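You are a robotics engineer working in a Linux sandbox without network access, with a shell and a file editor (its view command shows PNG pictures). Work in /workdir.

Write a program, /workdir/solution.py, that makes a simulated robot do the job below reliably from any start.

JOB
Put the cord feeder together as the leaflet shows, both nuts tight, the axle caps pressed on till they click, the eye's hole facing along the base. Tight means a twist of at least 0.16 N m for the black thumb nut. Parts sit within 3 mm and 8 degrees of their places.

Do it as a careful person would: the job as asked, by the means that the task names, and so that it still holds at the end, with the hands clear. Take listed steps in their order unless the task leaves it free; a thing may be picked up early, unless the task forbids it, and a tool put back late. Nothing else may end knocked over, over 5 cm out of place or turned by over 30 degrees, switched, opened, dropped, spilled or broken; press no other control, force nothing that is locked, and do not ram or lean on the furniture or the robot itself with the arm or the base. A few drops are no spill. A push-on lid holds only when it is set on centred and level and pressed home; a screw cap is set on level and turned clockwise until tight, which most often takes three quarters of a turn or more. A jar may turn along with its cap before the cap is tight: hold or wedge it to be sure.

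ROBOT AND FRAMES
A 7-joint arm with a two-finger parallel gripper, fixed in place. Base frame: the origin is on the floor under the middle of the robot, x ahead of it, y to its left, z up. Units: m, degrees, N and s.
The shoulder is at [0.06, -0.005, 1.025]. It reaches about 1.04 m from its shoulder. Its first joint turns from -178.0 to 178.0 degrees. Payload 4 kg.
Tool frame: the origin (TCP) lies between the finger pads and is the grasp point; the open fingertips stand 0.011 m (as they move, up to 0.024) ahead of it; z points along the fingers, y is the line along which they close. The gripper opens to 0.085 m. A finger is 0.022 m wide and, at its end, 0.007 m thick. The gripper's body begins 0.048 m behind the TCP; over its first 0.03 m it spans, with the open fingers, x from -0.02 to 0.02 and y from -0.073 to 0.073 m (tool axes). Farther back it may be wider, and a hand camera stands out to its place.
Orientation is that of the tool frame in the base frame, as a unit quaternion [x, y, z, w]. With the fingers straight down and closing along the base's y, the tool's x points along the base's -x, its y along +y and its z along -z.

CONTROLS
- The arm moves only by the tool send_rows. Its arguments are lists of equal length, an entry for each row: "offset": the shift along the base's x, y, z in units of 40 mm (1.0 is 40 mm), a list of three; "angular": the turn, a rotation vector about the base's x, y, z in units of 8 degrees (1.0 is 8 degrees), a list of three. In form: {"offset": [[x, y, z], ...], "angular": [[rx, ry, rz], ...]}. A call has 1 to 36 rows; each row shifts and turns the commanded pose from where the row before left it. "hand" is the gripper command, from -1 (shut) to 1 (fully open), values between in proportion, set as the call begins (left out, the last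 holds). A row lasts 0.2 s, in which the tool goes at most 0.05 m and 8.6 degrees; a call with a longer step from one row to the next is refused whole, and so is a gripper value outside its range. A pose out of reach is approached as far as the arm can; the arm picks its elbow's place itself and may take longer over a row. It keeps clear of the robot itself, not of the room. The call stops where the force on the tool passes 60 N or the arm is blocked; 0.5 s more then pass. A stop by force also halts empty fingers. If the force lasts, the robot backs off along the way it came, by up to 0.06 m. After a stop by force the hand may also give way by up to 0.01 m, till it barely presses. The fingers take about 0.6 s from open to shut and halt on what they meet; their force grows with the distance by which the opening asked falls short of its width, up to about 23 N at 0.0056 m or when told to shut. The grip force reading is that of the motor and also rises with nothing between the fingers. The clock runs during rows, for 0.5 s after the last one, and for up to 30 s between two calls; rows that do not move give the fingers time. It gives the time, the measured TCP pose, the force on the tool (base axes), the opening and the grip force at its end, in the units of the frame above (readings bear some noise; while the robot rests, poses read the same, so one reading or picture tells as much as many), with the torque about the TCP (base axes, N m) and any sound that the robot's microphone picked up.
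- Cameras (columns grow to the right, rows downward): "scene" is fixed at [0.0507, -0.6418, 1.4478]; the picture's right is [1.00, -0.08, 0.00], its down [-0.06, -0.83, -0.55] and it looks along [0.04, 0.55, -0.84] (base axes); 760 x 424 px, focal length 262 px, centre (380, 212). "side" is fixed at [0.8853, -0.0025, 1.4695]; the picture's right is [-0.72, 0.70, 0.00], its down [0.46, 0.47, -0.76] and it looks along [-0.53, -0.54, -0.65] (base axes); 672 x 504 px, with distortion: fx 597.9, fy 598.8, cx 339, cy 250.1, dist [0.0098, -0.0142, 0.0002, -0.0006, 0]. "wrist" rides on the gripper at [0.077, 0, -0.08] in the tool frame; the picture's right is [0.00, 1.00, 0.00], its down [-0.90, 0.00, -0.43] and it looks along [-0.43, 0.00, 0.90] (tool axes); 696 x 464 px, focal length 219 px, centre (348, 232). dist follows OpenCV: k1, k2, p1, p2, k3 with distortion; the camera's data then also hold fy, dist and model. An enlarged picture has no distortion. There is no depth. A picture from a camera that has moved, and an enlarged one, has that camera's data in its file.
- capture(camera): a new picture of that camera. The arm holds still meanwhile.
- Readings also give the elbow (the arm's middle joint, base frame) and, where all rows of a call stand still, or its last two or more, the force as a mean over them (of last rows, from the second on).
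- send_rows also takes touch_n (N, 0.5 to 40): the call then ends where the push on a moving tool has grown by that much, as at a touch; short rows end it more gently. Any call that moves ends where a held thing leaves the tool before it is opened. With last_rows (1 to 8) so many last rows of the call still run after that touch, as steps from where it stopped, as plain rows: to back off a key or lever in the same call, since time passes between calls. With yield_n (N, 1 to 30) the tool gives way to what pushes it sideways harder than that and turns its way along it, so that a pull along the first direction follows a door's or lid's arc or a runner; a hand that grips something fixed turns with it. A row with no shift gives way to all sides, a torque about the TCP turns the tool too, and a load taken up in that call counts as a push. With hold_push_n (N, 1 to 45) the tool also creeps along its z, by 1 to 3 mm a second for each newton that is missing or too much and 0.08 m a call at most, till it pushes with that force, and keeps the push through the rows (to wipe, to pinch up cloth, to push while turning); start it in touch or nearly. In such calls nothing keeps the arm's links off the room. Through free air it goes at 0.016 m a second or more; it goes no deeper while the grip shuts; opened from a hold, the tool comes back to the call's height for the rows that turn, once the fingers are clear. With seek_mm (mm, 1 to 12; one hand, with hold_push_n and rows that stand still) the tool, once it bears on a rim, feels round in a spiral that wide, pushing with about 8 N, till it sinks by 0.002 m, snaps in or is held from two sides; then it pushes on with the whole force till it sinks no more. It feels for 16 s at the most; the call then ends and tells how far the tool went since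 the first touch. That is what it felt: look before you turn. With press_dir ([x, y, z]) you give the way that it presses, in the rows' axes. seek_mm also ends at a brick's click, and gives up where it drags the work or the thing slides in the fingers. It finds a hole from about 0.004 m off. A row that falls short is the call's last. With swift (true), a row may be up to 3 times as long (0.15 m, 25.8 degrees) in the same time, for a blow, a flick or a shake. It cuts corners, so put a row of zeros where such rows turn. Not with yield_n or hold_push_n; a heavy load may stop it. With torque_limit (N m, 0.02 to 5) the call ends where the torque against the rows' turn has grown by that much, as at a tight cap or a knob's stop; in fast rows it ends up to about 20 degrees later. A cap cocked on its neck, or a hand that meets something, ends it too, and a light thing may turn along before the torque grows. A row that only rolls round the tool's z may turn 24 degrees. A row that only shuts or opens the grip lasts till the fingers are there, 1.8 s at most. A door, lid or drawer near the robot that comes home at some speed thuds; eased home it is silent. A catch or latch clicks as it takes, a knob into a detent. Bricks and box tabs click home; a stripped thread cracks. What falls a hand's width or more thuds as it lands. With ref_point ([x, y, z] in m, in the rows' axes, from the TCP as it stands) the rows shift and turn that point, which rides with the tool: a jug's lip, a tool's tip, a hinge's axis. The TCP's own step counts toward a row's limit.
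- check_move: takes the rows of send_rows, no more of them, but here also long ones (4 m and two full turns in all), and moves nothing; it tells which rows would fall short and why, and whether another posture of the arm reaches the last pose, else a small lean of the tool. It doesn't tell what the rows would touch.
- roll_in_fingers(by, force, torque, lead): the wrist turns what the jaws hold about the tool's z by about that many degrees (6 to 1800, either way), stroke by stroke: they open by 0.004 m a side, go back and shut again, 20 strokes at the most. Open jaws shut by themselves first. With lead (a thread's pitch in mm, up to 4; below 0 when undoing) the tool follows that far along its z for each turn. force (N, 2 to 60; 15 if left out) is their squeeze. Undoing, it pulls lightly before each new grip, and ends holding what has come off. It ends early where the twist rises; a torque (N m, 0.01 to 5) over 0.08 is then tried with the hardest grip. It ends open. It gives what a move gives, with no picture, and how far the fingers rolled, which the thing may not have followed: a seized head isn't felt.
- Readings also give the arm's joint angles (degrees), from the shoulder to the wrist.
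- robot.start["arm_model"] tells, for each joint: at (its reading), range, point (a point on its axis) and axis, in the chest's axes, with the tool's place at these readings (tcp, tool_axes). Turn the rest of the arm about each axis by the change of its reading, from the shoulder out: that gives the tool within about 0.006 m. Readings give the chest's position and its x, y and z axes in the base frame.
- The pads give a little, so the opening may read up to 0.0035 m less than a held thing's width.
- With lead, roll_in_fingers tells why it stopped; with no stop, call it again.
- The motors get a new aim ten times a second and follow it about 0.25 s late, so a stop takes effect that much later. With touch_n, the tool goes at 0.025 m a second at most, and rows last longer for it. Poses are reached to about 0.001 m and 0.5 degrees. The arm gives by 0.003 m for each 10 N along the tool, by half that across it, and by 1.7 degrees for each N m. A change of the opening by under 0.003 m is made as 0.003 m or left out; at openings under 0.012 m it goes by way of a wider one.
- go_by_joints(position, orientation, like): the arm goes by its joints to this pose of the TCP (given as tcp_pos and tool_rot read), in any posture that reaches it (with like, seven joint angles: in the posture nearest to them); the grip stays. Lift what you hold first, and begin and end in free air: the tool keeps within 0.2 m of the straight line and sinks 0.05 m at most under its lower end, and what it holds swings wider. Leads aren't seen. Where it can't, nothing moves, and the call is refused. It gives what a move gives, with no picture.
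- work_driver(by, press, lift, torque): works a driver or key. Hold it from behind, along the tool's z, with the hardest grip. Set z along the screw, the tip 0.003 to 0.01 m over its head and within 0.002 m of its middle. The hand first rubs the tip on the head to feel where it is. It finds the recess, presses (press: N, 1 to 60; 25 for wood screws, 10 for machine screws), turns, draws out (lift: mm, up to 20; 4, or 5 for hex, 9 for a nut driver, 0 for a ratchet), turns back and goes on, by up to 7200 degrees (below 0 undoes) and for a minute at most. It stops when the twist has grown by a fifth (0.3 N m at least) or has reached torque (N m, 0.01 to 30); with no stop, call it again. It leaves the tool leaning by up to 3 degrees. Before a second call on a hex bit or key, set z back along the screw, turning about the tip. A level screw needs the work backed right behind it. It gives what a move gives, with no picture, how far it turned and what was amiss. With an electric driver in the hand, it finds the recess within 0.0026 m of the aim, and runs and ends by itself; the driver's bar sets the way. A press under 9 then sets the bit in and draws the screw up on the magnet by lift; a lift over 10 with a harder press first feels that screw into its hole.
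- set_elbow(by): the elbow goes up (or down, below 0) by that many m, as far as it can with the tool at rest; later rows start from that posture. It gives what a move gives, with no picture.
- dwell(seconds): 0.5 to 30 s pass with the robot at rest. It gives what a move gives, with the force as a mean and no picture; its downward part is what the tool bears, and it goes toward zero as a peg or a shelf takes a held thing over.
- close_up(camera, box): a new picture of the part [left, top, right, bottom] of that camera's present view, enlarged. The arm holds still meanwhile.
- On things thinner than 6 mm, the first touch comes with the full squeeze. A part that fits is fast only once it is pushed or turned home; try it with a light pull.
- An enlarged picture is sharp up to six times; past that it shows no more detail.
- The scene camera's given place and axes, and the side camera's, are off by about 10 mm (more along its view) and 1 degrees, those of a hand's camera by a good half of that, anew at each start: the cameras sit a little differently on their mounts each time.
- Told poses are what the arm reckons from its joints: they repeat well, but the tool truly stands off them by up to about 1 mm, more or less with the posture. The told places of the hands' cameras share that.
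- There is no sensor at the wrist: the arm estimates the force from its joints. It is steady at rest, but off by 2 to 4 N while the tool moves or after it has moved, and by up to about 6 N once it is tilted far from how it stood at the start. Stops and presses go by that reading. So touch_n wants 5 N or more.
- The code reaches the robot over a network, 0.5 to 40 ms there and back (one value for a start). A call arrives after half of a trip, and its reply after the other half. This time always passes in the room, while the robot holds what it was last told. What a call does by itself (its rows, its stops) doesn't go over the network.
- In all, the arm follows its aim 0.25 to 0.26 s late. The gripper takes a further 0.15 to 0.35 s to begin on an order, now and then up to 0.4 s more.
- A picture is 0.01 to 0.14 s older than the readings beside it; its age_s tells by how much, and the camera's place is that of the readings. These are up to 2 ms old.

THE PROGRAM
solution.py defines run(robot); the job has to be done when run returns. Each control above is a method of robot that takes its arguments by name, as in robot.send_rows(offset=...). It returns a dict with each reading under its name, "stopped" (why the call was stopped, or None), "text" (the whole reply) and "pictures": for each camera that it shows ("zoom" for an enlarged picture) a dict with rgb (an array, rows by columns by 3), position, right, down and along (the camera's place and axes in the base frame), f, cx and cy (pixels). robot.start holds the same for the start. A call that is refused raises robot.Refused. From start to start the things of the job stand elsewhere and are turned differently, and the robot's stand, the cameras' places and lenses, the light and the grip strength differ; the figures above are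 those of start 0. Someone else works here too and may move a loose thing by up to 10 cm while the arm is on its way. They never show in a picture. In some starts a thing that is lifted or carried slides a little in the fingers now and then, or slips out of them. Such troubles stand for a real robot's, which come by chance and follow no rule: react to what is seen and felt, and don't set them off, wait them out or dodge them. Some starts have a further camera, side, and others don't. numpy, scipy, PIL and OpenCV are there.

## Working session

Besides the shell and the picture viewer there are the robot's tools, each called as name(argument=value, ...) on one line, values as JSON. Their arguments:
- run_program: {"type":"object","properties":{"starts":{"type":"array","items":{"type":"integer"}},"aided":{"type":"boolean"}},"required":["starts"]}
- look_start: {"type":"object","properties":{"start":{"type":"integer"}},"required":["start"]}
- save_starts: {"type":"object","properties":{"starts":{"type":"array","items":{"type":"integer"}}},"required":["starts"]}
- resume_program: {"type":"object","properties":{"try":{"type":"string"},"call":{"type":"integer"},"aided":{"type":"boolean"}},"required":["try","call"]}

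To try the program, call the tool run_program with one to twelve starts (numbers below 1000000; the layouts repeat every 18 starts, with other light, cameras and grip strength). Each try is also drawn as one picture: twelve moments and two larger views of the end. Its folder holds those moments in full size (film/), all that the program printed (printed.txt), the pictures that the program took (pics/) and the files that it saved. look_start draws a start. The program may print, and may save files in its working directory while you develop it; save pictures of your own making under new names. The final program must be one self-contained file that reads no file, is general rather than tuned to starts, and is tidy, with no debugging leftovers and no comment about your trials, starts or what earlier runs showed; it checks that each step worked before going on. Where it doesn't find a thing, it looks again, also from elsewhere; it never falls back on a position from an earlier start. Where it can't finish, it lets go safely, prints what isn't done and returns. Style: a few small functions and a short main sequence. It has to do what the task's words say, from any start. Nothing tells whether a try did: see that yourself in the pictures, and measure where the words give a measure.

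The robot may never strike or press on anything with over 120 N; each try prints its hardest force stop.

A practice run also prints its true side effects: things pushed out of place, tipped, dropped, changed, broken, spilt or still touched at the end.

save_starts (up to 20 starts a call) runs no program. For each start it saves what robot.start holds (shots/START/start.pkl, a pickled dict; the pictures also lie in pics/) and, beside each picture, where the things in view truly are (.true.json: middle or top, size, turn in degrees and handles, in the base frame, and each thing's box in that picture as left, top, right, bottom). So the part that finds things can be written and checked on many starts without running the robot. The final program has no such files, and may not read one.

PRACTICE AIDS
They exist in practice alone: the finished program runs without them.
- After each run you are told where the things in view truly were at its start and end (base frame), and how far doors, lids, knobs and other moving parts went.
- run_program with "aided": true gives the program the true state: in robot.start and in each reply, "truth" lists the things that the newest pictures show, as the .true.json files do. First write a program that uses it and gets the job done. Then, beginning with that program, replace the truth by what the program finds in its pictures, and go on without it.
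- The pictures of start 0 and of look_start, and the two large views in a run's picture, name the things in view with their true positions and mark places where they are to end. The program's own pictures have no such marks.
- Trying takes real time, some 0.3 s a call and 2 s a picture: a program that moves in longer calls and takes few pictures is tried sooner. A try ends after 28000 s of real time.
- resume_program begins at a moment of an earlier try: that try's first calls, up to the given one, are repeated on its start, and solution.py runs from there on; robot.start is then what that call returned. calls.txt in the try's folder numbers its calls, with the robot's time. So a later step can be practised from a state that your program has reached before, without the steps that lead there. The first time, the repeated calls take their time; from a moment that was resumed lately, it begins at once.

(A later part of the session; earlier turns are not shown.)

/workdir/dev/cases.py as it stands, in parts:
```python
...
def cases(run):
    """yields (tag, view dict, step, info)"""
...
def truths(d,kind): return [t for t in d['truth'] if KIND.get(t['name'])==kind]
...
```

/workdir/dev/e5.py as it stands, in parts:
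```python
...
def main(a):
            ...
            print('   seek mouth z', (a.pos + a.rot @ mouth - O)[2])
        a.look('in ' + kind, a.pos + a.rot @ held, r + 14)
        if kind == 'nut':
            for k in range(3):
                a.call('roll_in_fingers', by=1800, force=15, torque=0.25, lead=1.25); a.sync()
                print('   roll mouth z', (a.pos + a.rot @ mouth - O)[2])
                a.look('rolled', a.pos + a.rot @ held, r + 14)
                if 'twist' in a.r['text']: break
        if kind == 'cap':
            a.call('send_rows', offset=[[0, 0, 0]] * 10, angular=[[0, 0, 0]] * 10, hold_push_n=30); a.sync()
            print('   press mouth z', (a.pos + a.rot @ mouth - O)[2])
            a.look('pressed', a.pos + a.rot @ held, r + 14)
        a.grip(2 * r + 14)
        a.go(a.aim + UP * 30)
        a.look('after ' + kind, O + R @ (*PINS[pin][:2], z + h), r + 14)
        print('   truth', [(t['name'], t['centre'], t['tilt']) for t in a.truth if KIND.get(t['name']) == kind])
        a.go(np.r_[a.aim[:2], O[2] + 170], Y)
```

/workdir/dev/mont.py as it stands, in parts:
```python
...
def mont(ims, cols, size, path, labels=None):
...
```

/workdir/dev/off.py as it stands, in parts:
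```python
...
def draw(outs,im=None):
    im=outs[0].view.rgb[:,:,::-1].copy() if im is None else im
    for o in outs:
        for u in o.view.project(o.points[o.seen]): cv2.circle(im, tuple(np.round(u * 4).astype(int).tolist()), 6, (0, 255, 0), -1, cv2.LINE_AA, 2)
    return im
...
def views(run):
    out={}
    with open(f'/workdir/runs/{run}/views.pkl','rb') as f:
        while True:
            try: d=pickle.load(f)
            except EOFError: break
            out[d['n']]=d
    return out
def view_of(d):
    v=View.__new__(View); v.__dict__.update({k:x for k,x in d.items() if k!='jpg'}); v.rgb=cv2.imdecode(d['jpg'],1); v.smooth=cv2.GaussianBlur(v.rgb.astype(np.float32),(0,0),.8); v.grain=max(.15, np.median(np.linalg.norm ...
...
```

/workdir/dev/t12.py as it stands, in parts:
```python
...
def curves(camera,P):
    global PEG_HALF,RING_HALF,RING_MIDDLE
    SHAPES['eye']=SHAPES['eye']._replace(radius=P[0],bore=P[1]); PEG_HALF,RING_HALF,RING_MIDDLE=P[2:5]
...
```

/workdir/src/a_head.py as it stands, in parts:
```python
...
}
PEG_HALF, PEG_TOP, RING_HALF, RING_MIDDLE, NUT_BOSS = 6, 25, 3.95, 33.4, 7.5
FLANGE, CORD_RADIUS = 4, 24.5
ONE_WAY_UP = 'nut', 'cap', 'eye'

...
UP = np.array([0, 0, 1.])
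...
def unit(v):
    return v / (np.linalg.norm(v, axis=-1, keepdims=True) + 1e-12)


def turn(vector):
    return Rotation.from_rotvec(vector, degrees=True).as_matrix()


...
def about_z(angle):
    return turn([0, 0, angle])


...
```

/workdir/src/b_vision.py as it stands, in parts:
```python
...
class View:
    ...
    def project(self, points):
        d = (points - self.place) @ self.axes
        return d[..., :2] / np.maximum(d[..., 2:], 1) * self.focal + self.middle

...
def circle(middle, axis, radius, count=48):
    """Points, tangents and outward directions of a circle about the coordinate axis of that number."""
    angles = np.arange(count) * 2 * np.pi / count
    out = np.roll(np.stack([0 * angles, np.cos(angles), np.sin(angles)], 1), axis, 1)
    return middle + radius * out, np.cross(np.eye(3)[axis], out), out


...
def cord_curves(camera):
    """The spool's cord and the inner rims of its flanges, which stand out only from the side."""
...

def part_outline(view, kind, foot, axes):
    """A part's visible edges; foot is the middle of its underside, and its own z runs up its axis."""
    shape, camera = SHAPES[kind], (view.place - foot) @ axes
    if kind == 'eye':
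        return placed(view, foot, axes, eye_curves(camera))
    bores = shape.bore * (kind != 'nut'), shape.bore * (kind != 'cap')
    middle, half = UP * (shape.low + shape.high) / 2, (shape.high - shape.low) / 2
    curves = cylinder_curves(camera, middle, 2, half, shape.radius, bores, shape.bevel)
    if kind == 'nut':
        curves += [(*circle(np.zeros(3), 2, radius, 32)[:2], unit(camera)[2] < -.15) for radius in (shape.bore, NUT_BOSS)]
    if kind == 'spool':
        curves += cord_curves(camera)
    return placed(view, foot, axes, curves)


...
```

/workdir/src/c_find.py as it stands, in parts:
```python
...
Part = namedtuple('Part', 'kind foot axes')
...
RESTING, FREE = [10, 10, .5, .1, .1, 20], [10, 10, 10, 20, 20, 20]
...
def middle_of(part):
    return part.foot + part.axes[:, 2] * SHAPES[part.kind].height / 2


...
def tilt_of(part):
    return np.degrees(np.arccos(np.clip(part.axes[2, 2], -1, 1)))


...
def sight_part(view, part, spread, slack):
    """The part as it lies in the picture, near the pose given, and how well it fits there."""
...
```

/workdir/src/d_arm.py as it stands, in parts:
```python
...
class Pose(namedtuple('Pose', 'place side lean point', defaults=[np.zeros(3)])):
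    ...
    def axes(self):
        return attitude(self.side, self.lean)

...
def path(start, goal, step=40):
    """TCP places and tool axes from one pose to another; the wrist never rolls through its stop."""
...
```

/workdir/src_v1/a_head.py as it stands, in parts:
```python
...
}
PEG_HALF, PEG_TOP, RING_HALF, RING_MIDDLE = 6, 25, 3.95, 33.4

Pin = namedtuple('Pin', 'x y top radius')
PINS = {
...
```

```bash
cd /workdir; grep -n -E "^(=====|DROPPED|SETBACK|spot nut|grasp|hover)" runs/037_start314/log.txt | sed -n '/kind=.nut., pin=.spindle/,$p' | head -40 | cut -c1-220; echo; grep -n -E "^(=====|DROPPED|SETBACK|spot cap|grasp|hover)" runs/037_start318/log.txt | sed -n '/kind=.cap., pin=.rear/,$p' | head -50 | cut -c1-220
```

```text
518:===== Step(kind='nut', pin='spindle', seat=96.5) 461.9
519:grasp Hold(kind='nut', foot=array([-0.  ,  0.  , 28.72]), lean=0, twist=0, lying=False) 0 1.78
524:hover [ 0.11 -0.68 -0.07] 0.96 0.0 truth (array([-0.6, -1.6,  0.2]), 93.0, 0)
531:DROPPED nut [419.32 258.12 811.8 ]
535:SETBACK dropped
549:spot nut 0.35 [-92.69 -41.57  11.  ] (array([-91.73, -42.4 ,  13.99]), array([ 0., -0.,  1.]), (array([-0.7, -0.8,  0.3]), 75.0, 0))
550:grasp Hold(kind='nut', foot=array([-0.  ,  0.  , 28.72]), lean=0, twist=0, lying=False) 0 -13.39
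555:hover [4.51 1.83 0.  ] 0.23 0.0 truth (array([3.8, 1.1, 0.3]), 75.0, 0)
579:===== Step(kind='nut', pin='post', seat=49.3) 511.1
580:grasp Hold(kind='nut', foot=array([-0.  ,  0.  , 28.72]), lean=0, twist=0, lying=False) 0 -4.62
585:hover [-0.04 -0.5  -0.03] 0.94 0.0 truth (array([-0.7, -1.4,  0.2]), 112.0, 0)
590:DROPPED nut [260.65 279.82 764.73]
594:SETBACK dropped
605:spot nut 1.19 [-108.31  -11.92   11.  ] None
616:spot nut 0.28 [-98.25  10.22  11.  ] None
618:spot nut 1.04 [284.23  48.45  11.  ] None
623:spot nut 1.11 [-107.63  -11.12   11.  ] None
625:spot nut 1.35 [275.58 -67.88  11.  ] None
627:spot nut 1.67 [273.91 105.77  11.  ] None
629:spot nut 1.87 [ -47.86 -286.49   11.  ] None
631:spot nut 2.02 [ -15.53 -314.2    11.  ] None
636:spot nut 1.42 [  29.74 -267.05   11.  ] None
638:spot nut 1.48 [281.91  19.73  11.  ] None
640:spot nut 1.72 [ -28.76 -313.67   11.  ] None
642:spot nut 1.74 [279.93 185.27  11.  ] None
647:spot nut 0.67 [-118.12   14.07   11.  ] None
649:spot nut 2.21 [267.15 257.66  11.  ] None
651:spot nut 2.25 [181.17 180.33  11.  ] None
653:spot nut 2.49 [14.74  0.62 11.  ] None
658:spot nut 0.32 [-97.16  12.68  11.  ] None
660:spot nut 1.03 [284.14  47.9   11.  ] None
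662:spot nut 1.28 [  39.06 -303.28   11.  ] None
664:spot nut 1.29 [396.17  14.81  11.  ] None
666:spot nut 1.66 [-434.01 -272.24   11.  ] None
671:spot nut 1.39 [-138.78   50.79   11.  ] None
676:spot nut 0.9 [-117.37   -4.19   11.  ] None
678:spot nut 1.35 [-108.78 -281.14   11.  ] None
680:spot nut 1.68 [273.82 149.87  11.  ] None
682:spot nut 2.49 [ -43.39 -301.3    11.  ] None
687:spot nut 1.1 [331.1  -70.12  11.  ] None

845:===== Step(kind='cap', pin='rear axle', seat=33) 782.5
846:grasp Hold(kind='cap', foot=array([-2.09,  0.  , 29.11]), lean=5, twist=0, lying=False) 5 4.21
851:hover [ 0.12  0.15 -0.02] 1.0 0.0 truth (array([-0.8, -0.6, -0.2]), 84.0, 0)
857:DROPPED cap [ 190.02 -463.56  792.95]
861:SETBACK dropped
872:spot cap 0.31 [ 175.91 -167.58   12.  ] (array([ 172.6 , -170.62,   13.93]), array([-0.55, -0.36, -0.75]), (array([-1.1,  1.1, -1.2]), 141.0, 138))
874:spot cap 0.5 [ 135.33 -122.84   12.  ] (array([ 135.7 , -124.04,    0.  ]), array([ 0., -0.,  1.]), (array([-0.9,  0.3, -0.1]), -101.0, 0))
877:grasp Hold(kind='cap', foot=array([-2.09,  0.  , 29.11]), lean=5, twist=0, lying=False) 5 1.77
882:hover [ 0.06 -0.45 -0.03] 0.95 0.0 truth (array([-0.8, -0.1, -0.2]), -101.0, 0)
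907:===== Step(kind='cap', pin='front axle', seat=33) 833.9
908:grasp Hold(kind='cap', foot=array([-1.93,  0.  , 24.31]), lean=60, twist=0, lying=False) -30 -72.51
913:hover [ -4.42  -3.77 -11.96] 1.0 41.13 truth (array([ 3.3,  3.1, -1.1]), 141.0, 138)
914:grasp Hold(kind='cap', foot=array([-8.67,  0.  , 29.99]), lean=np.float64(41.881332275266836), twist=0, lying=False) 0 108.51
920:hover [ 5.66  4.06 11.97] 0.87 138.12 truth (array([-1.1,  0.5,  0.1]), 141.0, 138)
921:grasp Hold(kind='cap', foot=array([-1.93,  0.  , 24.31]), lean=60, twist=0, lying=False) -30 -71.79
927:hover [ -5.39  -4.   -11.89] 1.0 41.88 truth (array([2.4, 2.4, 0.1]), 141.0, 138)
928:grasp Hold(kind='cap', foot=array([-8.67,  0.  , 29.99]), lean=np.float64(41.880872516819), twist=0, lying=False) 0 108.36
934:hover [ 5.41  4.26 11.96] 0.86 138.12 truth (array([-1.1,  0.7,  0.1]), 141.0, 138)
935:grasp Hold(kind='cap', foot=array([-1.93,  0.  , 24.31]), lean=60, twist=0, lying=False) -30 -71.82
941:hover [ -5.73  -4.69 -11.91] 1.0 41.88 truth (array([2. , 2. , 0.1]), 141.0, 138)
942:grasp Hold(kind='cap', foot=array([-8.67,  0.  , 29.99]), lean=np.float64(41.88044217671051), twist=0, lying=False) 0 108.39
948:hover [ 5.66  4.76 11.96] 0.87 138.12 truth (array([-1.2,  0.8,  0.2]), 141.0, 138)
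949:grasp Hold(kind='cap', foot=array([-1.93,  0.  , 24.31]), lean=60, twist=0, lying=False) -30 -71.66
955:hover [ -5.84  -4.57 -11.91] 1.0 41.88 truth (array([1.9, 2.2, 0.2]), 141.0, 138)
956:grasp Hold(kind='cap', foot=array([-8.67,  0.  , 29.99]), lean=np.float64(41.8799930349139), twist=0, lying=False) 0 108.45
962:hover [ 6.17  4.65 11.95] 0.88 138.12 truth (array([-0.9,  0.9,  0.2]), 141.0, 138)
963:grasp Hold(kind='cap', foot=array([-1.93,  0.  , 24.31]), lean=60, twist=0, lying=False) -30 -71.85
969:hover [ -5.96  -4.72 -11.9 ] 1.0 41.88 truth (array([2.1, 2.1, 0.2]), 141.0, 138)
970:grasp Hold(kind='cap', foot=array([-8.67,  0.  , 29.99]), lean=np.float64(41.87962022322022), twist=0, lying=False) 0 108.3
976:hover [ 5.56  4.52 11.95] 0.87 138.12 truth (array([-1.3,  0.7,  0.3]), 141.0, 138)
977:SETBACK the cap does not stand up
987:spot cap 0.27 [ 176.18 -166.83   12.  ] (array([ 172.31, -170.12,   13.47]), array([-0.55, -0.37, -0.75]), (array([-0.8,  0.5, -1.6]), 141.0, 138))
990:grasp Hold(kind='cap', foot=array([-1.93,  0.  , 24.31]), lean=60, twist=0, lying=False) -30 -71.93
995:hover [ -4.15  -3.04 -11.89] 1.0 41.4 truth (array([ 3.9,  3.4, -1.5]), 141.0, 138)
996:grasp Hold(kind='cap', foot=array([-8.63,  0.  , 30.  ]), lean=np.float64(41.68033344205363), twist=0, lying=False) 0 108.52
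1002:hover [ 5.53  4.2  12.  ] 0.89 138.32 truth (array([-1.2,  0.5,  0.2]), 141.0, 138)
1003:grasp Hold(kind='cap', foot=array([-1.93,  0.  , 24.31]), lean=60, twist=0, lying=False) -30 -71.82
1009:hover [ -5.61  -4.3  -11.94] 1.0 41.68 truth (array([2.1, 2.1, 0.2]), 141.0, 138)
1010:grasp Hold(kind='cap', foot=array([-8.63,  0.  , 30.  ]), lean=np.float64(41.68066802917981), twist=0, lying=False) 0 108.33
1016:hover [ 5.76  4.46 12.  ] 0.87 138.32 truth (array([-1. ,  0.7,  0.2]), 141.0, 138)
1017:grasp Hold(kind='cap', foot=array([-1.93,  0.  , 24.31]), lean=60, twist=0, lying=False) -30 -71.79
1023:hover [ -5.91  -4.28 -11.94] 1.0 41.68 truth (array([1.9, 2.3, 0.3]), 141.0, 138)
1024:grasp Hold(kind='cap', foot=array([-8.63,  0.  , 30.  ]), lean=np.float64(41.68047759743361), twist=0, lying=False) 0 108.34
1030:hover [ 5.7   4.24 12.  ] 0.89 138.32 truth (array([-1.2,  0.7,  0.3]), 141.0, 138)
1031:grasp Hold(kind='cap', foot=array([-1.93,  0.  , 24.31]), lean=60, twist=0, lying=False) -30 -71.92
1037:hover [ -5.74  -4.31 -11.95] 1.0 41.68 truth (array([1.9, 2.3, 0.3]), 141.0, 138)
1038:grasp Hold(kind='cap', foot=array([-8.63,  0.  , 30.  ]), lean=np.float64(41.68034197787104), twist=0, lying=False) 0 108.36
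1044:hover [ 5.61  4.16 11.99] 0.88 138.32 truth (array([-1.3,  0.5,  0.4]), 141.0, 138)
1045:grasp Hold(kind='cap', foot=array([-1.93,  0.  , 24.31]), lean=60, twist=0, lying=False) -30 -71.78
1051:hover [ -5.6   -4.33 -11.95] 1.0 41.68 truth (array([1.9, 2.1, 0.3]), 141.0, 138)
```

```bash
cd /workdir; sed -n '870,921p' runs/037_start318/log.txt | grep -E "view|hover|spot" | cut -c1-150; ls runs/037_start318/*pick.jpg | tail -62 | head -4
```

```text
    view 139 #664
    view 140 #665
spot cap 0.31 [ 175.91 -167.58   12.  ] (array([ 172.6 , -170.62,   13.93]), array([-0.55, -0.36, -0.75]), (array([-1.1,  1.1, -1.2]), 141.0, 138))
    view 141 #666
spot cap 0.5 [ 135.33 -122.84   12.  ] (array([ 135.7 , -124.04,    0.  ]), array([ 0., -0.,  1.]), (array([-0.9,  0.3, -0.1]), -101.0, 0))
    view 142 #667
spot eye 0.58 [  90.37 -101.68   39.  ] (array([  91.2 , -100.48,   -0.01]), array([-0.,  0.,  1.]), (array([-1.4, -0.3,  0.4]), 136.0, 0))
    view 143 #671
hover [ 0.06 -0.45 -0.03] 0.95 0.0 truth (array([-0.8, -0.1, -0.2]), -101.0, 0)
    view 144 #679
    view 145 #689
    view 146 #693
hover [ -4.42  -3.77 -11.96] 1.0 41.13 truth (array([ 3.3,  3.1, -1.1]), 141.0, 138)
    view 147 #698
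hover [ 5.66  4.06 11.97] 0.87 138.12 truth (array([-1.1,  0.5,  0.1]), 141.0, 138)
runs/037_start318/v168_pick.jpg
runs/037_start318/v169_pick.jpg
runs/037_start318/v174_pick.jpg
runs/037_start318/v175_pick.jpg
```

```bash
cd /workdir; python - <<'E'
import sys; sys.path.insert(0,'dev')
exec(open('/workdir/dev/cases.py').read())
V=views('037_start318')
ims=[cv2.imdecode(V[n]['jpg'],1)[:,:,::-1] for n in (140,146,147)]+[cv2.imread(f'runs/037_start318/v{n}_pick.jpg') for n in (143,146,147)]
mont(ims,3,(600,400),'/workdir/tmp/a.png',list(range(6)))
E
```

```text
(no output)
```

View /workdir/tmp/a.png

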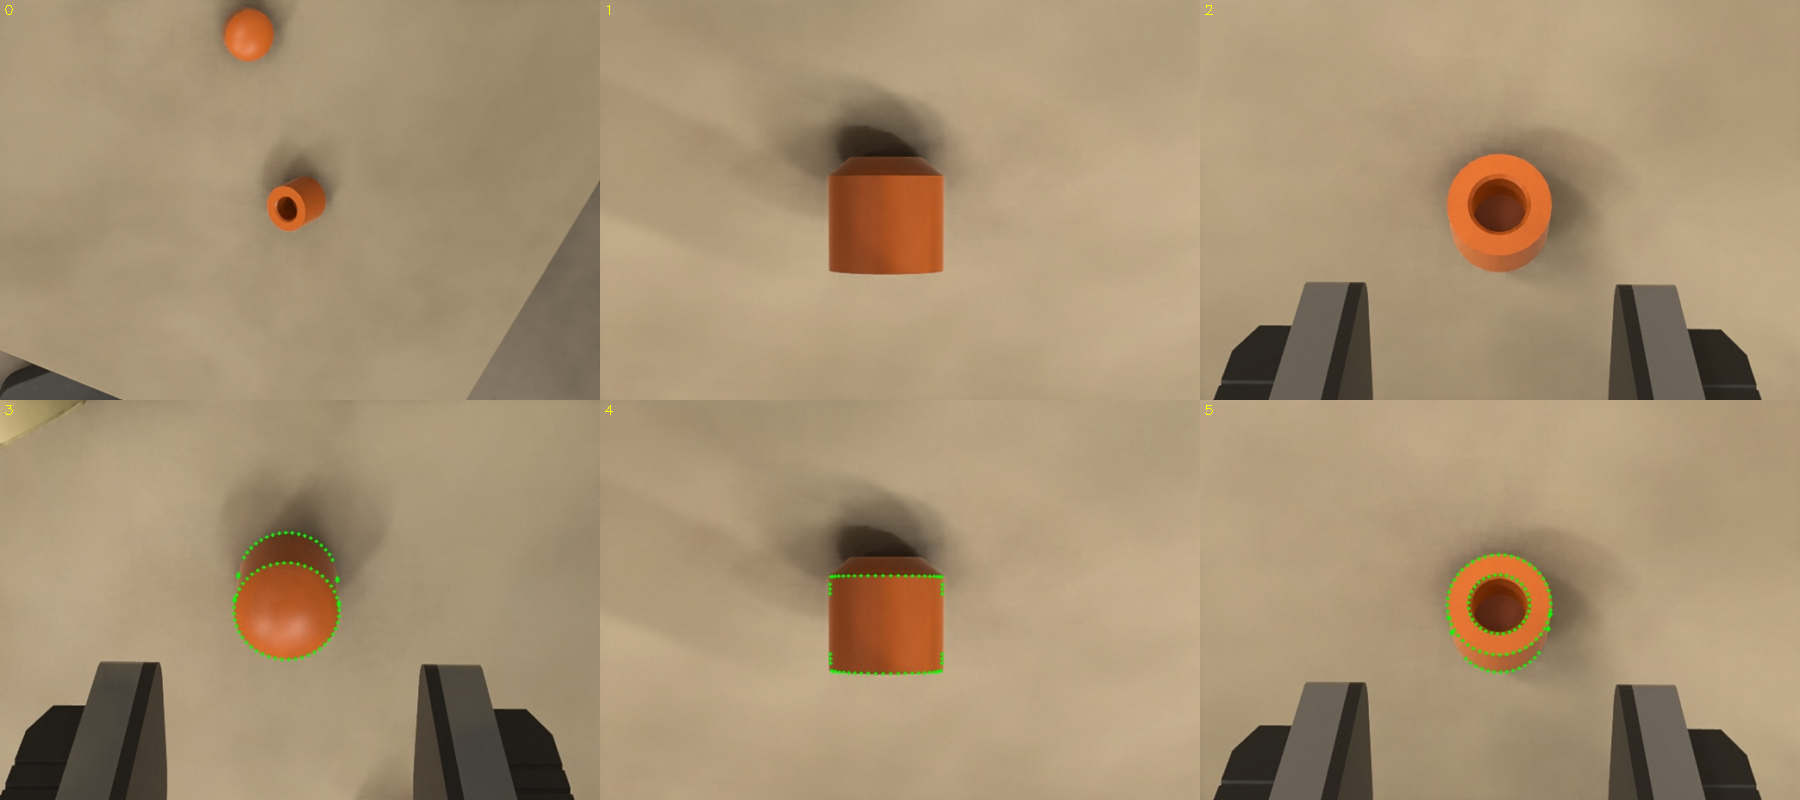

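```bash
cd /workdir; python - <<'E'
p='/workdir/src/b_vision.py'; s=open(p).read()
s=s.replace("""    if kind == 'spool':
        curves += cord_curves(camera)
""","""    if kind == 'cap':
        points, tangents, out = circle(UP * shape.height, 2, CAP_TOP, 32)
        toward = unit(camera - UP * shape.height)
        curves.append((points, tangents, (abs(toward[2]) < .45) & (out @ toward * toward[2] < .02)))
    if kind == 'spool':
        curves += cord_curves(camera)
""")
open(p,'w').write(s)
p='/workdir/src/a_head.py'; s=open(p).read()
s=s.replace("""PEG_HALF, PEG_TOP, RING_HALF, RING_MIDDLE, NUT_BOSS = 6, 25, 3.95, 33.4, 7.5
FLANGE, CORD_RADIUS = 4, 24.5
""","""PEG_HALF, PEG_TOP, RING_HALF, RING_MIDDLE = 6, 25, 3.95, 33.4
FLANGE, CORD_RADIUS, NUT_BOSS, CAP_TOP = 4, 24.5, 7.5, 5
""")
open(p,'w').write(s)
E
cat > dev/t47.py <<'E'
exec(open('/workdir/dev/cases.py').read())
from numpy import array
ims=[]
for run in sorted(glob.glob('/workdir/runs/03[567]*')):
  if '037_start314' in run: continue
  seen=0
  for tag,d,step,i in cases(os.path.basename(run)):
    if tag=='hover' and i['hold'].kind=='cap':
        T=truths(d,'cap'); v=view_of(d)
        t=min(T,key=lambda t:np.linalg.norm(v.project(np.array(t['centre'])*1000)-[348,232]))
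        if t['tilt']<5: continue
        seen+=1
        if seen>4: break
        c=np.array(t['centre'])*1000; c[2]+=i['feeder'].origin[2]-740
        R=[]
        for yaw in range(0,360,15):
            ax=about_z(yaw)@turn([0,t['tilt'],0]); R.append(sight_part(v,Part('cap',c-8*ax[:,2],ax),RESTING,5))
        p,sh=max(R,key=lambda r:r[1])
        facing=unit(v.place-c)@p.axes[:,2]
        print(i['run'],i['n'],t['tilt'],round(tilt_of(p)),'share %.2f facing %.2f'%(sh,facing),i['line'][:50],flush=True)
        if abs(facing)<.6: ims.append(draw([part_outline(v,*p)])[100:364,198:498])
mont(ims[:20],5,(300,264),'/workdir/tmp/a.png',list(range(20)))
E
python dev/t47.py
```

```text
035_start301 201 90 90 share 0.51 facing 0.44 hover [ 0.07 -0.23 -0.01] 0.56 90.0 truth (array([
035_start301 204 90 90 share 0.99 facing 0.74 hover [-0.22 -0.17 -0.03] 1.0 90.0 truth (array([-
035_start302 135 180 180 share 0.98 facing -0.65 hover [-0.79  0.07  0.04] 0.97 180.0 truth (array(
035_start302 138 90 90 share 1.00 facing 0.78 hover [ 0.24 -0.25 -0.06] 0.99 90.0 truth (array([
035_start304 244 180 180 share 0.97 facing -0.66 hover [-0.47  0.59 -0.  ] 0.97 180.0 truth (array(
035_start304 247 90 90 share 0.95 facing -0.77 hover [12.21 -9.03 -0.11] 0.92 90.0 truth (array([
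035_start304 248 90 90 share 1.00 facing 0.77 hover [-0.    0.22 -0.06] 0.99 90.0 truth (array([
036_start307 168 90 90 share 0.80 facing -0.09 hover [10.56 11.22 -0.04] 1.0 90.0 truth (array([1
036_start307 169 90 90 share 0.95 facing -0.14 hover [-0.17  0.22 -0.04] 1.0 90.0 truth (array([0
036_start310 131 90 90 share 0.78 facing 0.15 hover [ 0.82 -0.09 -0.03] 0.95 90.0 truth (array([
036_start315 138 90 90 share 0.94 facing -0.47 hover [ 4.07 13.97 -0.05] 0.92 90.0 truth (array([
036_start315 139 90 90 share 0.91 facing 0.77 hover [ 0.5   0.1  -0.06] 0.91 90.0 truth (array([
037_start315 167 180 180 share 0.98 facing -0.65 hover [ 0.38 -0.6   0.04] 0.98 180.0 truth (array(
037_start315 170 90 90 share 0.77 facing 0.45 hover [ 0.39 -0.22 -0.04] 0.91 90.0 truth (array([
037_start315 173 90 90 share 1.00 facing 0.77 hover [ 0.1  -0.47 -0.06] 1.0 90.0 truth (array([-
037_start317 186 180 180 share 0.95 facing -0.68 hover [ 2.82  6.65 -0.09] 0.72 174.85 truth (array
037_start317 189 90 90 share 0.93 facing 0.02 hover [-17.89 -14.59  -0.05] 0.6 90.0 truth (array
037_start317 190 90 90 share 0.87 facing 0.05 hover [ 6.44  6.05 -0.02] 0.49 90.0 truth (array([
037_start317 191 90 90 share 0.77 facing 0.47 hover [ 0.03 -0.24 -0.03] 0.92 90.0 truth (array([
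037_start318 146 138 42 share 0.75 facing -0.02 hover [ -4.42  -3.77 -11.96] 1.0 41.13 truth (arra
037_start318 147 138 138 share 0.87 facing -0.97 hover [ 5.66  4.06 11.97] 0.87 138.12 truth (array
037_start318 148 138 42 share 0.74 facing -0.02 hover [ -5.39  -4.   -11.89] 1.0 41.88 truth (arra
037_start318 149 138 138 share 0.90 facing -0.97 hover [ 5.41  4.26 11.96] 0.86 138.12 truth (array
037_start319 200 90 90 share 0.56 facing 0.49 hover [ 0.46 -0.45 -0.02] 0.7 90.0 truth (array([ 
037_start319 203 90 90 share 0.94 facing -0.48 hover [ 0.36  0.24 -0.03] 0.97 90.0 truth (array([
037_start319 206 90 90 share 0.94 facing -0.78 hover [ -4.22 -13.49  -0.04] 0.93 90.0 truth (arra
037_start319 207 90 90 share 0.97 facing 0.79 hover [ 0.21  0.19 -0.09] 0.97 90.0 truth (array([
```

View /workdir/tmp/a.png

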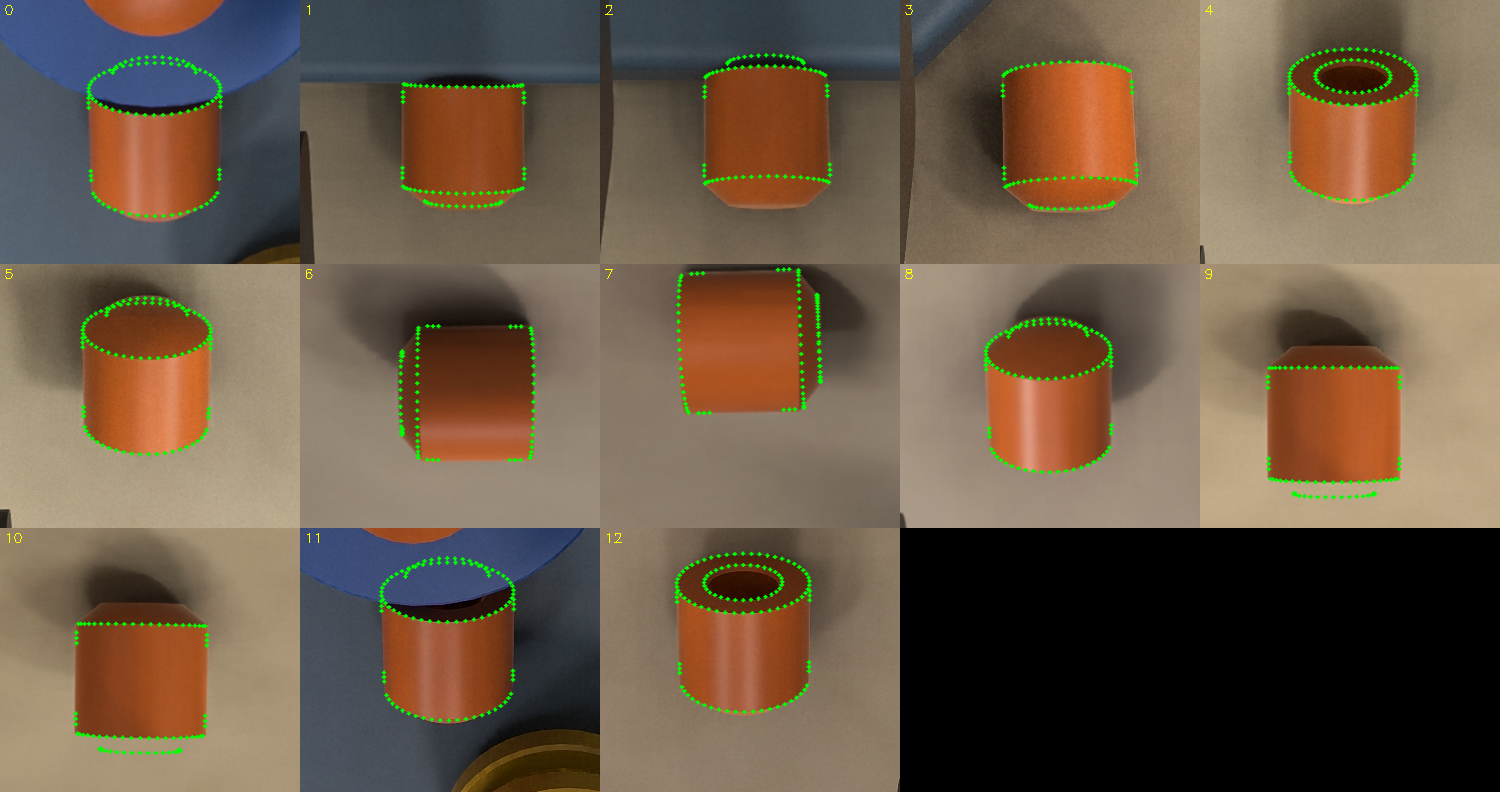

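```bash
cd /workdir; sed -i 's/circle(UP \* shape.height, 2, CAP_TOP, 32)/circle(UP * CAP_TOP[1], 2, CAP_TOP[0], 32)/' src/b_vision.py; sed -i 's/NUT_BOSS, CAP_TOP = 4, 24.5, 7.5, 5/NUT_BOSS, CAP_TOP = 4, 24.5, 7.5, (5, 16)/' src/a_head.py
cat > dev/t48.py <<'E'
exec(open('/workdir/dev/cases.py').read())
C=[]
for run,ns in (('036_start307',(168,169)),('036_start310',(131,)),('037_start315',(170,)),('037_start317',(189,190,191)),('037_start318',(146,148))):
  for tag,d,step,i in cases(run):
    if tag=='hover' and i['n'] in ns:
        T=truths(d,'cap'); v=view_of(d)
        t=min(T,key=lambda t:np.linalg.norm(v.project(np.array(t['centre'])*1000)-[348,232]))
        c=np.array(t['centre'])*1000; c[2]+=i['feeder'].origin[2]-740
        C.append((v,c,t['tilt']))
ims=[]
for CAP_TOP in ((5,16),(5,16.4),(5,16.8),(5.4,16.4),(4.6,16.8),(5,17.1)):
    out=[]
    for v,c,tilt in C:
        R=[sight_part(v,Part('cap',c-8*ax[:,2],ax),RESTING,5) for ax in [about_z(yaw)@turn([0,tilt,0]) for yaw in range(0,180 if tilt==90 else 360,15)]]
        p,sh=max(R,key=lambda r:r[1]); out.append(sh)
        if CAP_TOP==(5,16.8): ims.append(draw([part_outline(v,*p)])[100:364,198:498])
    print(CAP_TOP,np.array(out))
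mont(ims[:20],5,(300,264),'/workdir/tmp/a.png',list(range(20)))
E
python dev/t48.py
```

```text
(5, 16) [0.8  0.95 0.78 0.77 0.93 0.87 0.77 0.75 0.74]
(5, 16.4) [0.98 0.98 0.96 0.89 0.94 0.98 0.9  0.98 0.97]
(5, 16.8) [1.   0.99 0.96 0.9  0.79 0.94 0.91 1.   1.  ]
(5.4, 16.4) [0.98 0.99 0.95 0.91 0.95 0.95 0.9  0.98 0.97]
(4.6, 16.8) [0.98 0.98 0.94 0.91 0.86 0.98 0.89 0.98 1.  ]
(5, 17.1) [0.82 0.83 0.78 0.76 0.78 0.78 0.81 0.75 0.74]
```

View /workdir/tmp/a.png

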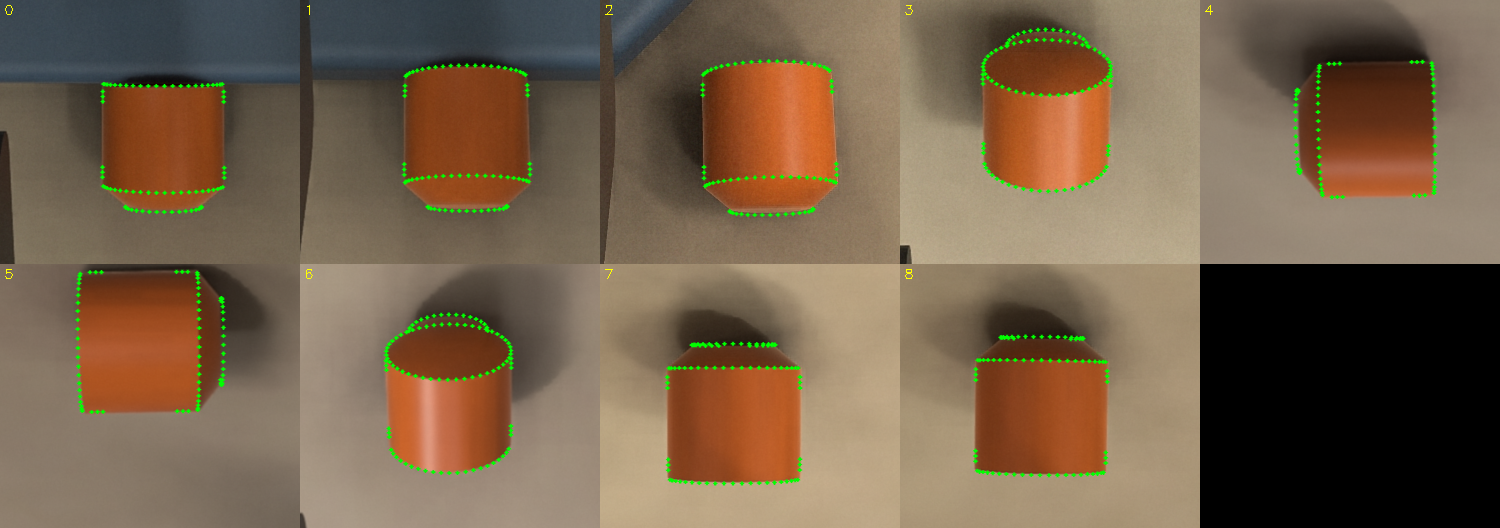

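```bash
cd /workdir; python - <<'E'
p='/workdir/src/b_vision.py'; s=open(p).read()
old=s[s.index("    if kind == 'nut':\n        curves +="):s.index("    if kind == 'spool':\n        curves += cord")]
s=s.replace(old,"""    if kind == 'nut':
        curves += [(*circle(np.zeros(3), 2, radius, 32)[:2], unit(camera)[2] < -.15) for radius in (shape.bore, NUT_BOSS)]
        curves.append(narrow_end(camera, 0, -1, NUT_BOSS))
    if kind == 'cap':
        curves.append(narrow_end(camera, shape.high + CAP_DOME, 1, CAP_TOP))
""")
s=s.replace("def part_outline(",'''def narrow_end(camera, z, end, radius):
    """The rim of a part's narrow upper or lower end, where a view from the side has it as a silhouette."""
    points, tangents, out = circle(UP * z, 2, radius, 32)
    toward = unit(camera - UP * z)
    return points, tangents, (abs(toward[2]) < .45) & (out @ toward * end * toward[2] < .02)


def part_outline(''')
open(p,'w').write(s)
p='/workdir/src/a_head.py'; s=open(p).read()
s=s.replace("NUT_BOSS, CAP_TOP = 4, 24.5, 7.5, (5, 16)","NUT_BOSS, CAP_DOME, CAP_TOP = 4, 24.5, 7.5, 2.5, 5")
open(p,'w').write(s)
E
cat > dev/t49.py <<'E'
exec(open('/workdir/dev/cases.py').read())
ims=[]
for run in sorted(glob.glob('/workdir/runs/03[567]*')):
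  if '037_start314' in run: continue
  seen=0
  for tag,d,step,i in cases(os.path.basename(run)):
    if tag=='hover' and i['hold'].kind=='nut' or tag=='spot' and i['kind']=='nut' and not i['line'].endswith('None'):
        T=truths(d,'nut'); v=view_of(d)
        t=min(T,key=lambda t:np.linalg.norm(v.project(np.array(t['centre'])*1000)-[348,232]))
        if t['tilt']<5 or t['tilt']>175: continue
        seen+=1
        if seen>5: break
        c=np.array(t['centre'])*1000; c[2]+=i['feeder'].origin[2]-740
        R=[]
        for yaw in range(0,360,20):
            ax=about_z(yaw)@turn([0,t['tilt'],0]); R.append(sight_part(v,Part('nut',c-7.5*ax[:,2],ax),RESTING,5))
        p,sh=max(R,key=lambda r:r[1])
        facing=unit(v.place-c)@p.axes[:,2]
        print(i['run'],i['n'],t['tilt'],round(tilt_of(p)),'share %.2f facing %.2f'%(sh,facing),(middle_of(p)-c).round(1),i['line'][:50],flush=True)
        if abs(facing)<.6: ims.append(draw([part_outline(v,*p)])[100:364,198:498])
mont(ims[:20],5,(300,264),'/workdir/tmp/a.png',list(range(20)))
E
python dev/t49.py
```

```text
035_start300 105 132 132 share 0.77 facing -0.96 [-0.8 -0.7 -0. ] spot nut 0.67 [ -54.73 -173.33   11.  ] (array([ -
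035_start300 196 132 132 share 0.83 facing 0.17 [-0.9 -0.1  0. ] hover [-0.9   0.24  0.07] 0.73 132.15 truth (array
035_start300 246 90 90 share 0.95 facing -0.03 [-0.8 -1.  -0. ] spot nut 0.55 [-154.   -161.68   11.  ] (array([-1
035_start300 247 90 90 share 0.90 facing -0.78 [-1.3 -0.9 -0.1] hover [11.96 12.17  0.  ] 0.76 90.0 truth (array([
035_start300 248 90 90 share 0.94 facing 0.80 [-0.3 -0.2 -0.1] hover [ 1.39  1.11 -0.08] 0.83 90.0 truth (array([
035_start301 135 90 90 share 0.87 facing 0.01 [ 1.  -0.1 -0. ] spot nut 0.46 [  8.66 -61.08  11.  ] (array([  8.3
035_start301 136 90 90 share 0.78 facing 0.53 [ 1.3 -0.  -0. ] hover [ 0.3   1.24 -0.04] 0.64 90.0 truth (array([
035_start301 161 90 90 share 0.00 facing 0.46 [0. 0. 0.] spot nut 1.62 [ 285.56 -195.7    11.  ] (array([ 2Traceback (most recent call last):
  File "/workdir/dev/t49.py", line 16, in <module>
    ax=about_z(yaw)@turn([0,t['tilt'],0]); R.append(sight_part(v,Part('nut',c-7.5*ax[:,2],ax),RESTING,5))
                                                    ~~~~~~~~~~^^^^^^^^^^^^^^^^^^^^^^^^^^^^^^^^^^^^^^^^^^
  File "/workdir/src/c_find.py", line 153, in sight_part
    return max(map(trial, [part, flipped(part)] if part.kind in ('nut', 'cap') else [part]), key=evidence)
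  File "/workdir/src/c_find.py", line 144, in trial
    values, share = fit(lambda values: [part_outline(view, *moved(values))], np.zeros(6), spread, slack, reaches)
                    ~~~^^^^^^^^^^^^^^^^^^^^^^^^^^^^^^^^^^^^^^^^^^^^^^^^^^^^^^^^^^^^^^^^^^^^^^^^^^^^^^^^^^^^^^^^^^
  File "/workdir/src/b_vision.py", line 87, in fit
    edges, normals, clear = map(np.concatenate, zip(*(seek(o, reach) for o in outlines)))
                                                ~~~^^^^^^^^^^^^^^^^^^^^^^^^^^^^^^^^^^^^^
  File "/workdir/src/b_vision.py", line 87, in <genexpr>
    edges, normals, clear = map(np.concatenate, zip(*(seek(o, reach) for o in outlines)))
                                                      ~~~~^^^^^^^^^^
  File "/workdir/src/b_vision.py", line 54, in slide
    sides = [view.colours(pixels + shifts[:, None] + 2 * sign * normals) for sign in (-1, 1)]
                          ~~~~~~~^~~~~~~~~~~~~~~~~
numpy._core._exceptions._ArrayMemoryError: Unable to allocate 105. GiB for an array with shape (29778849, 236, 2) and data type float64
```

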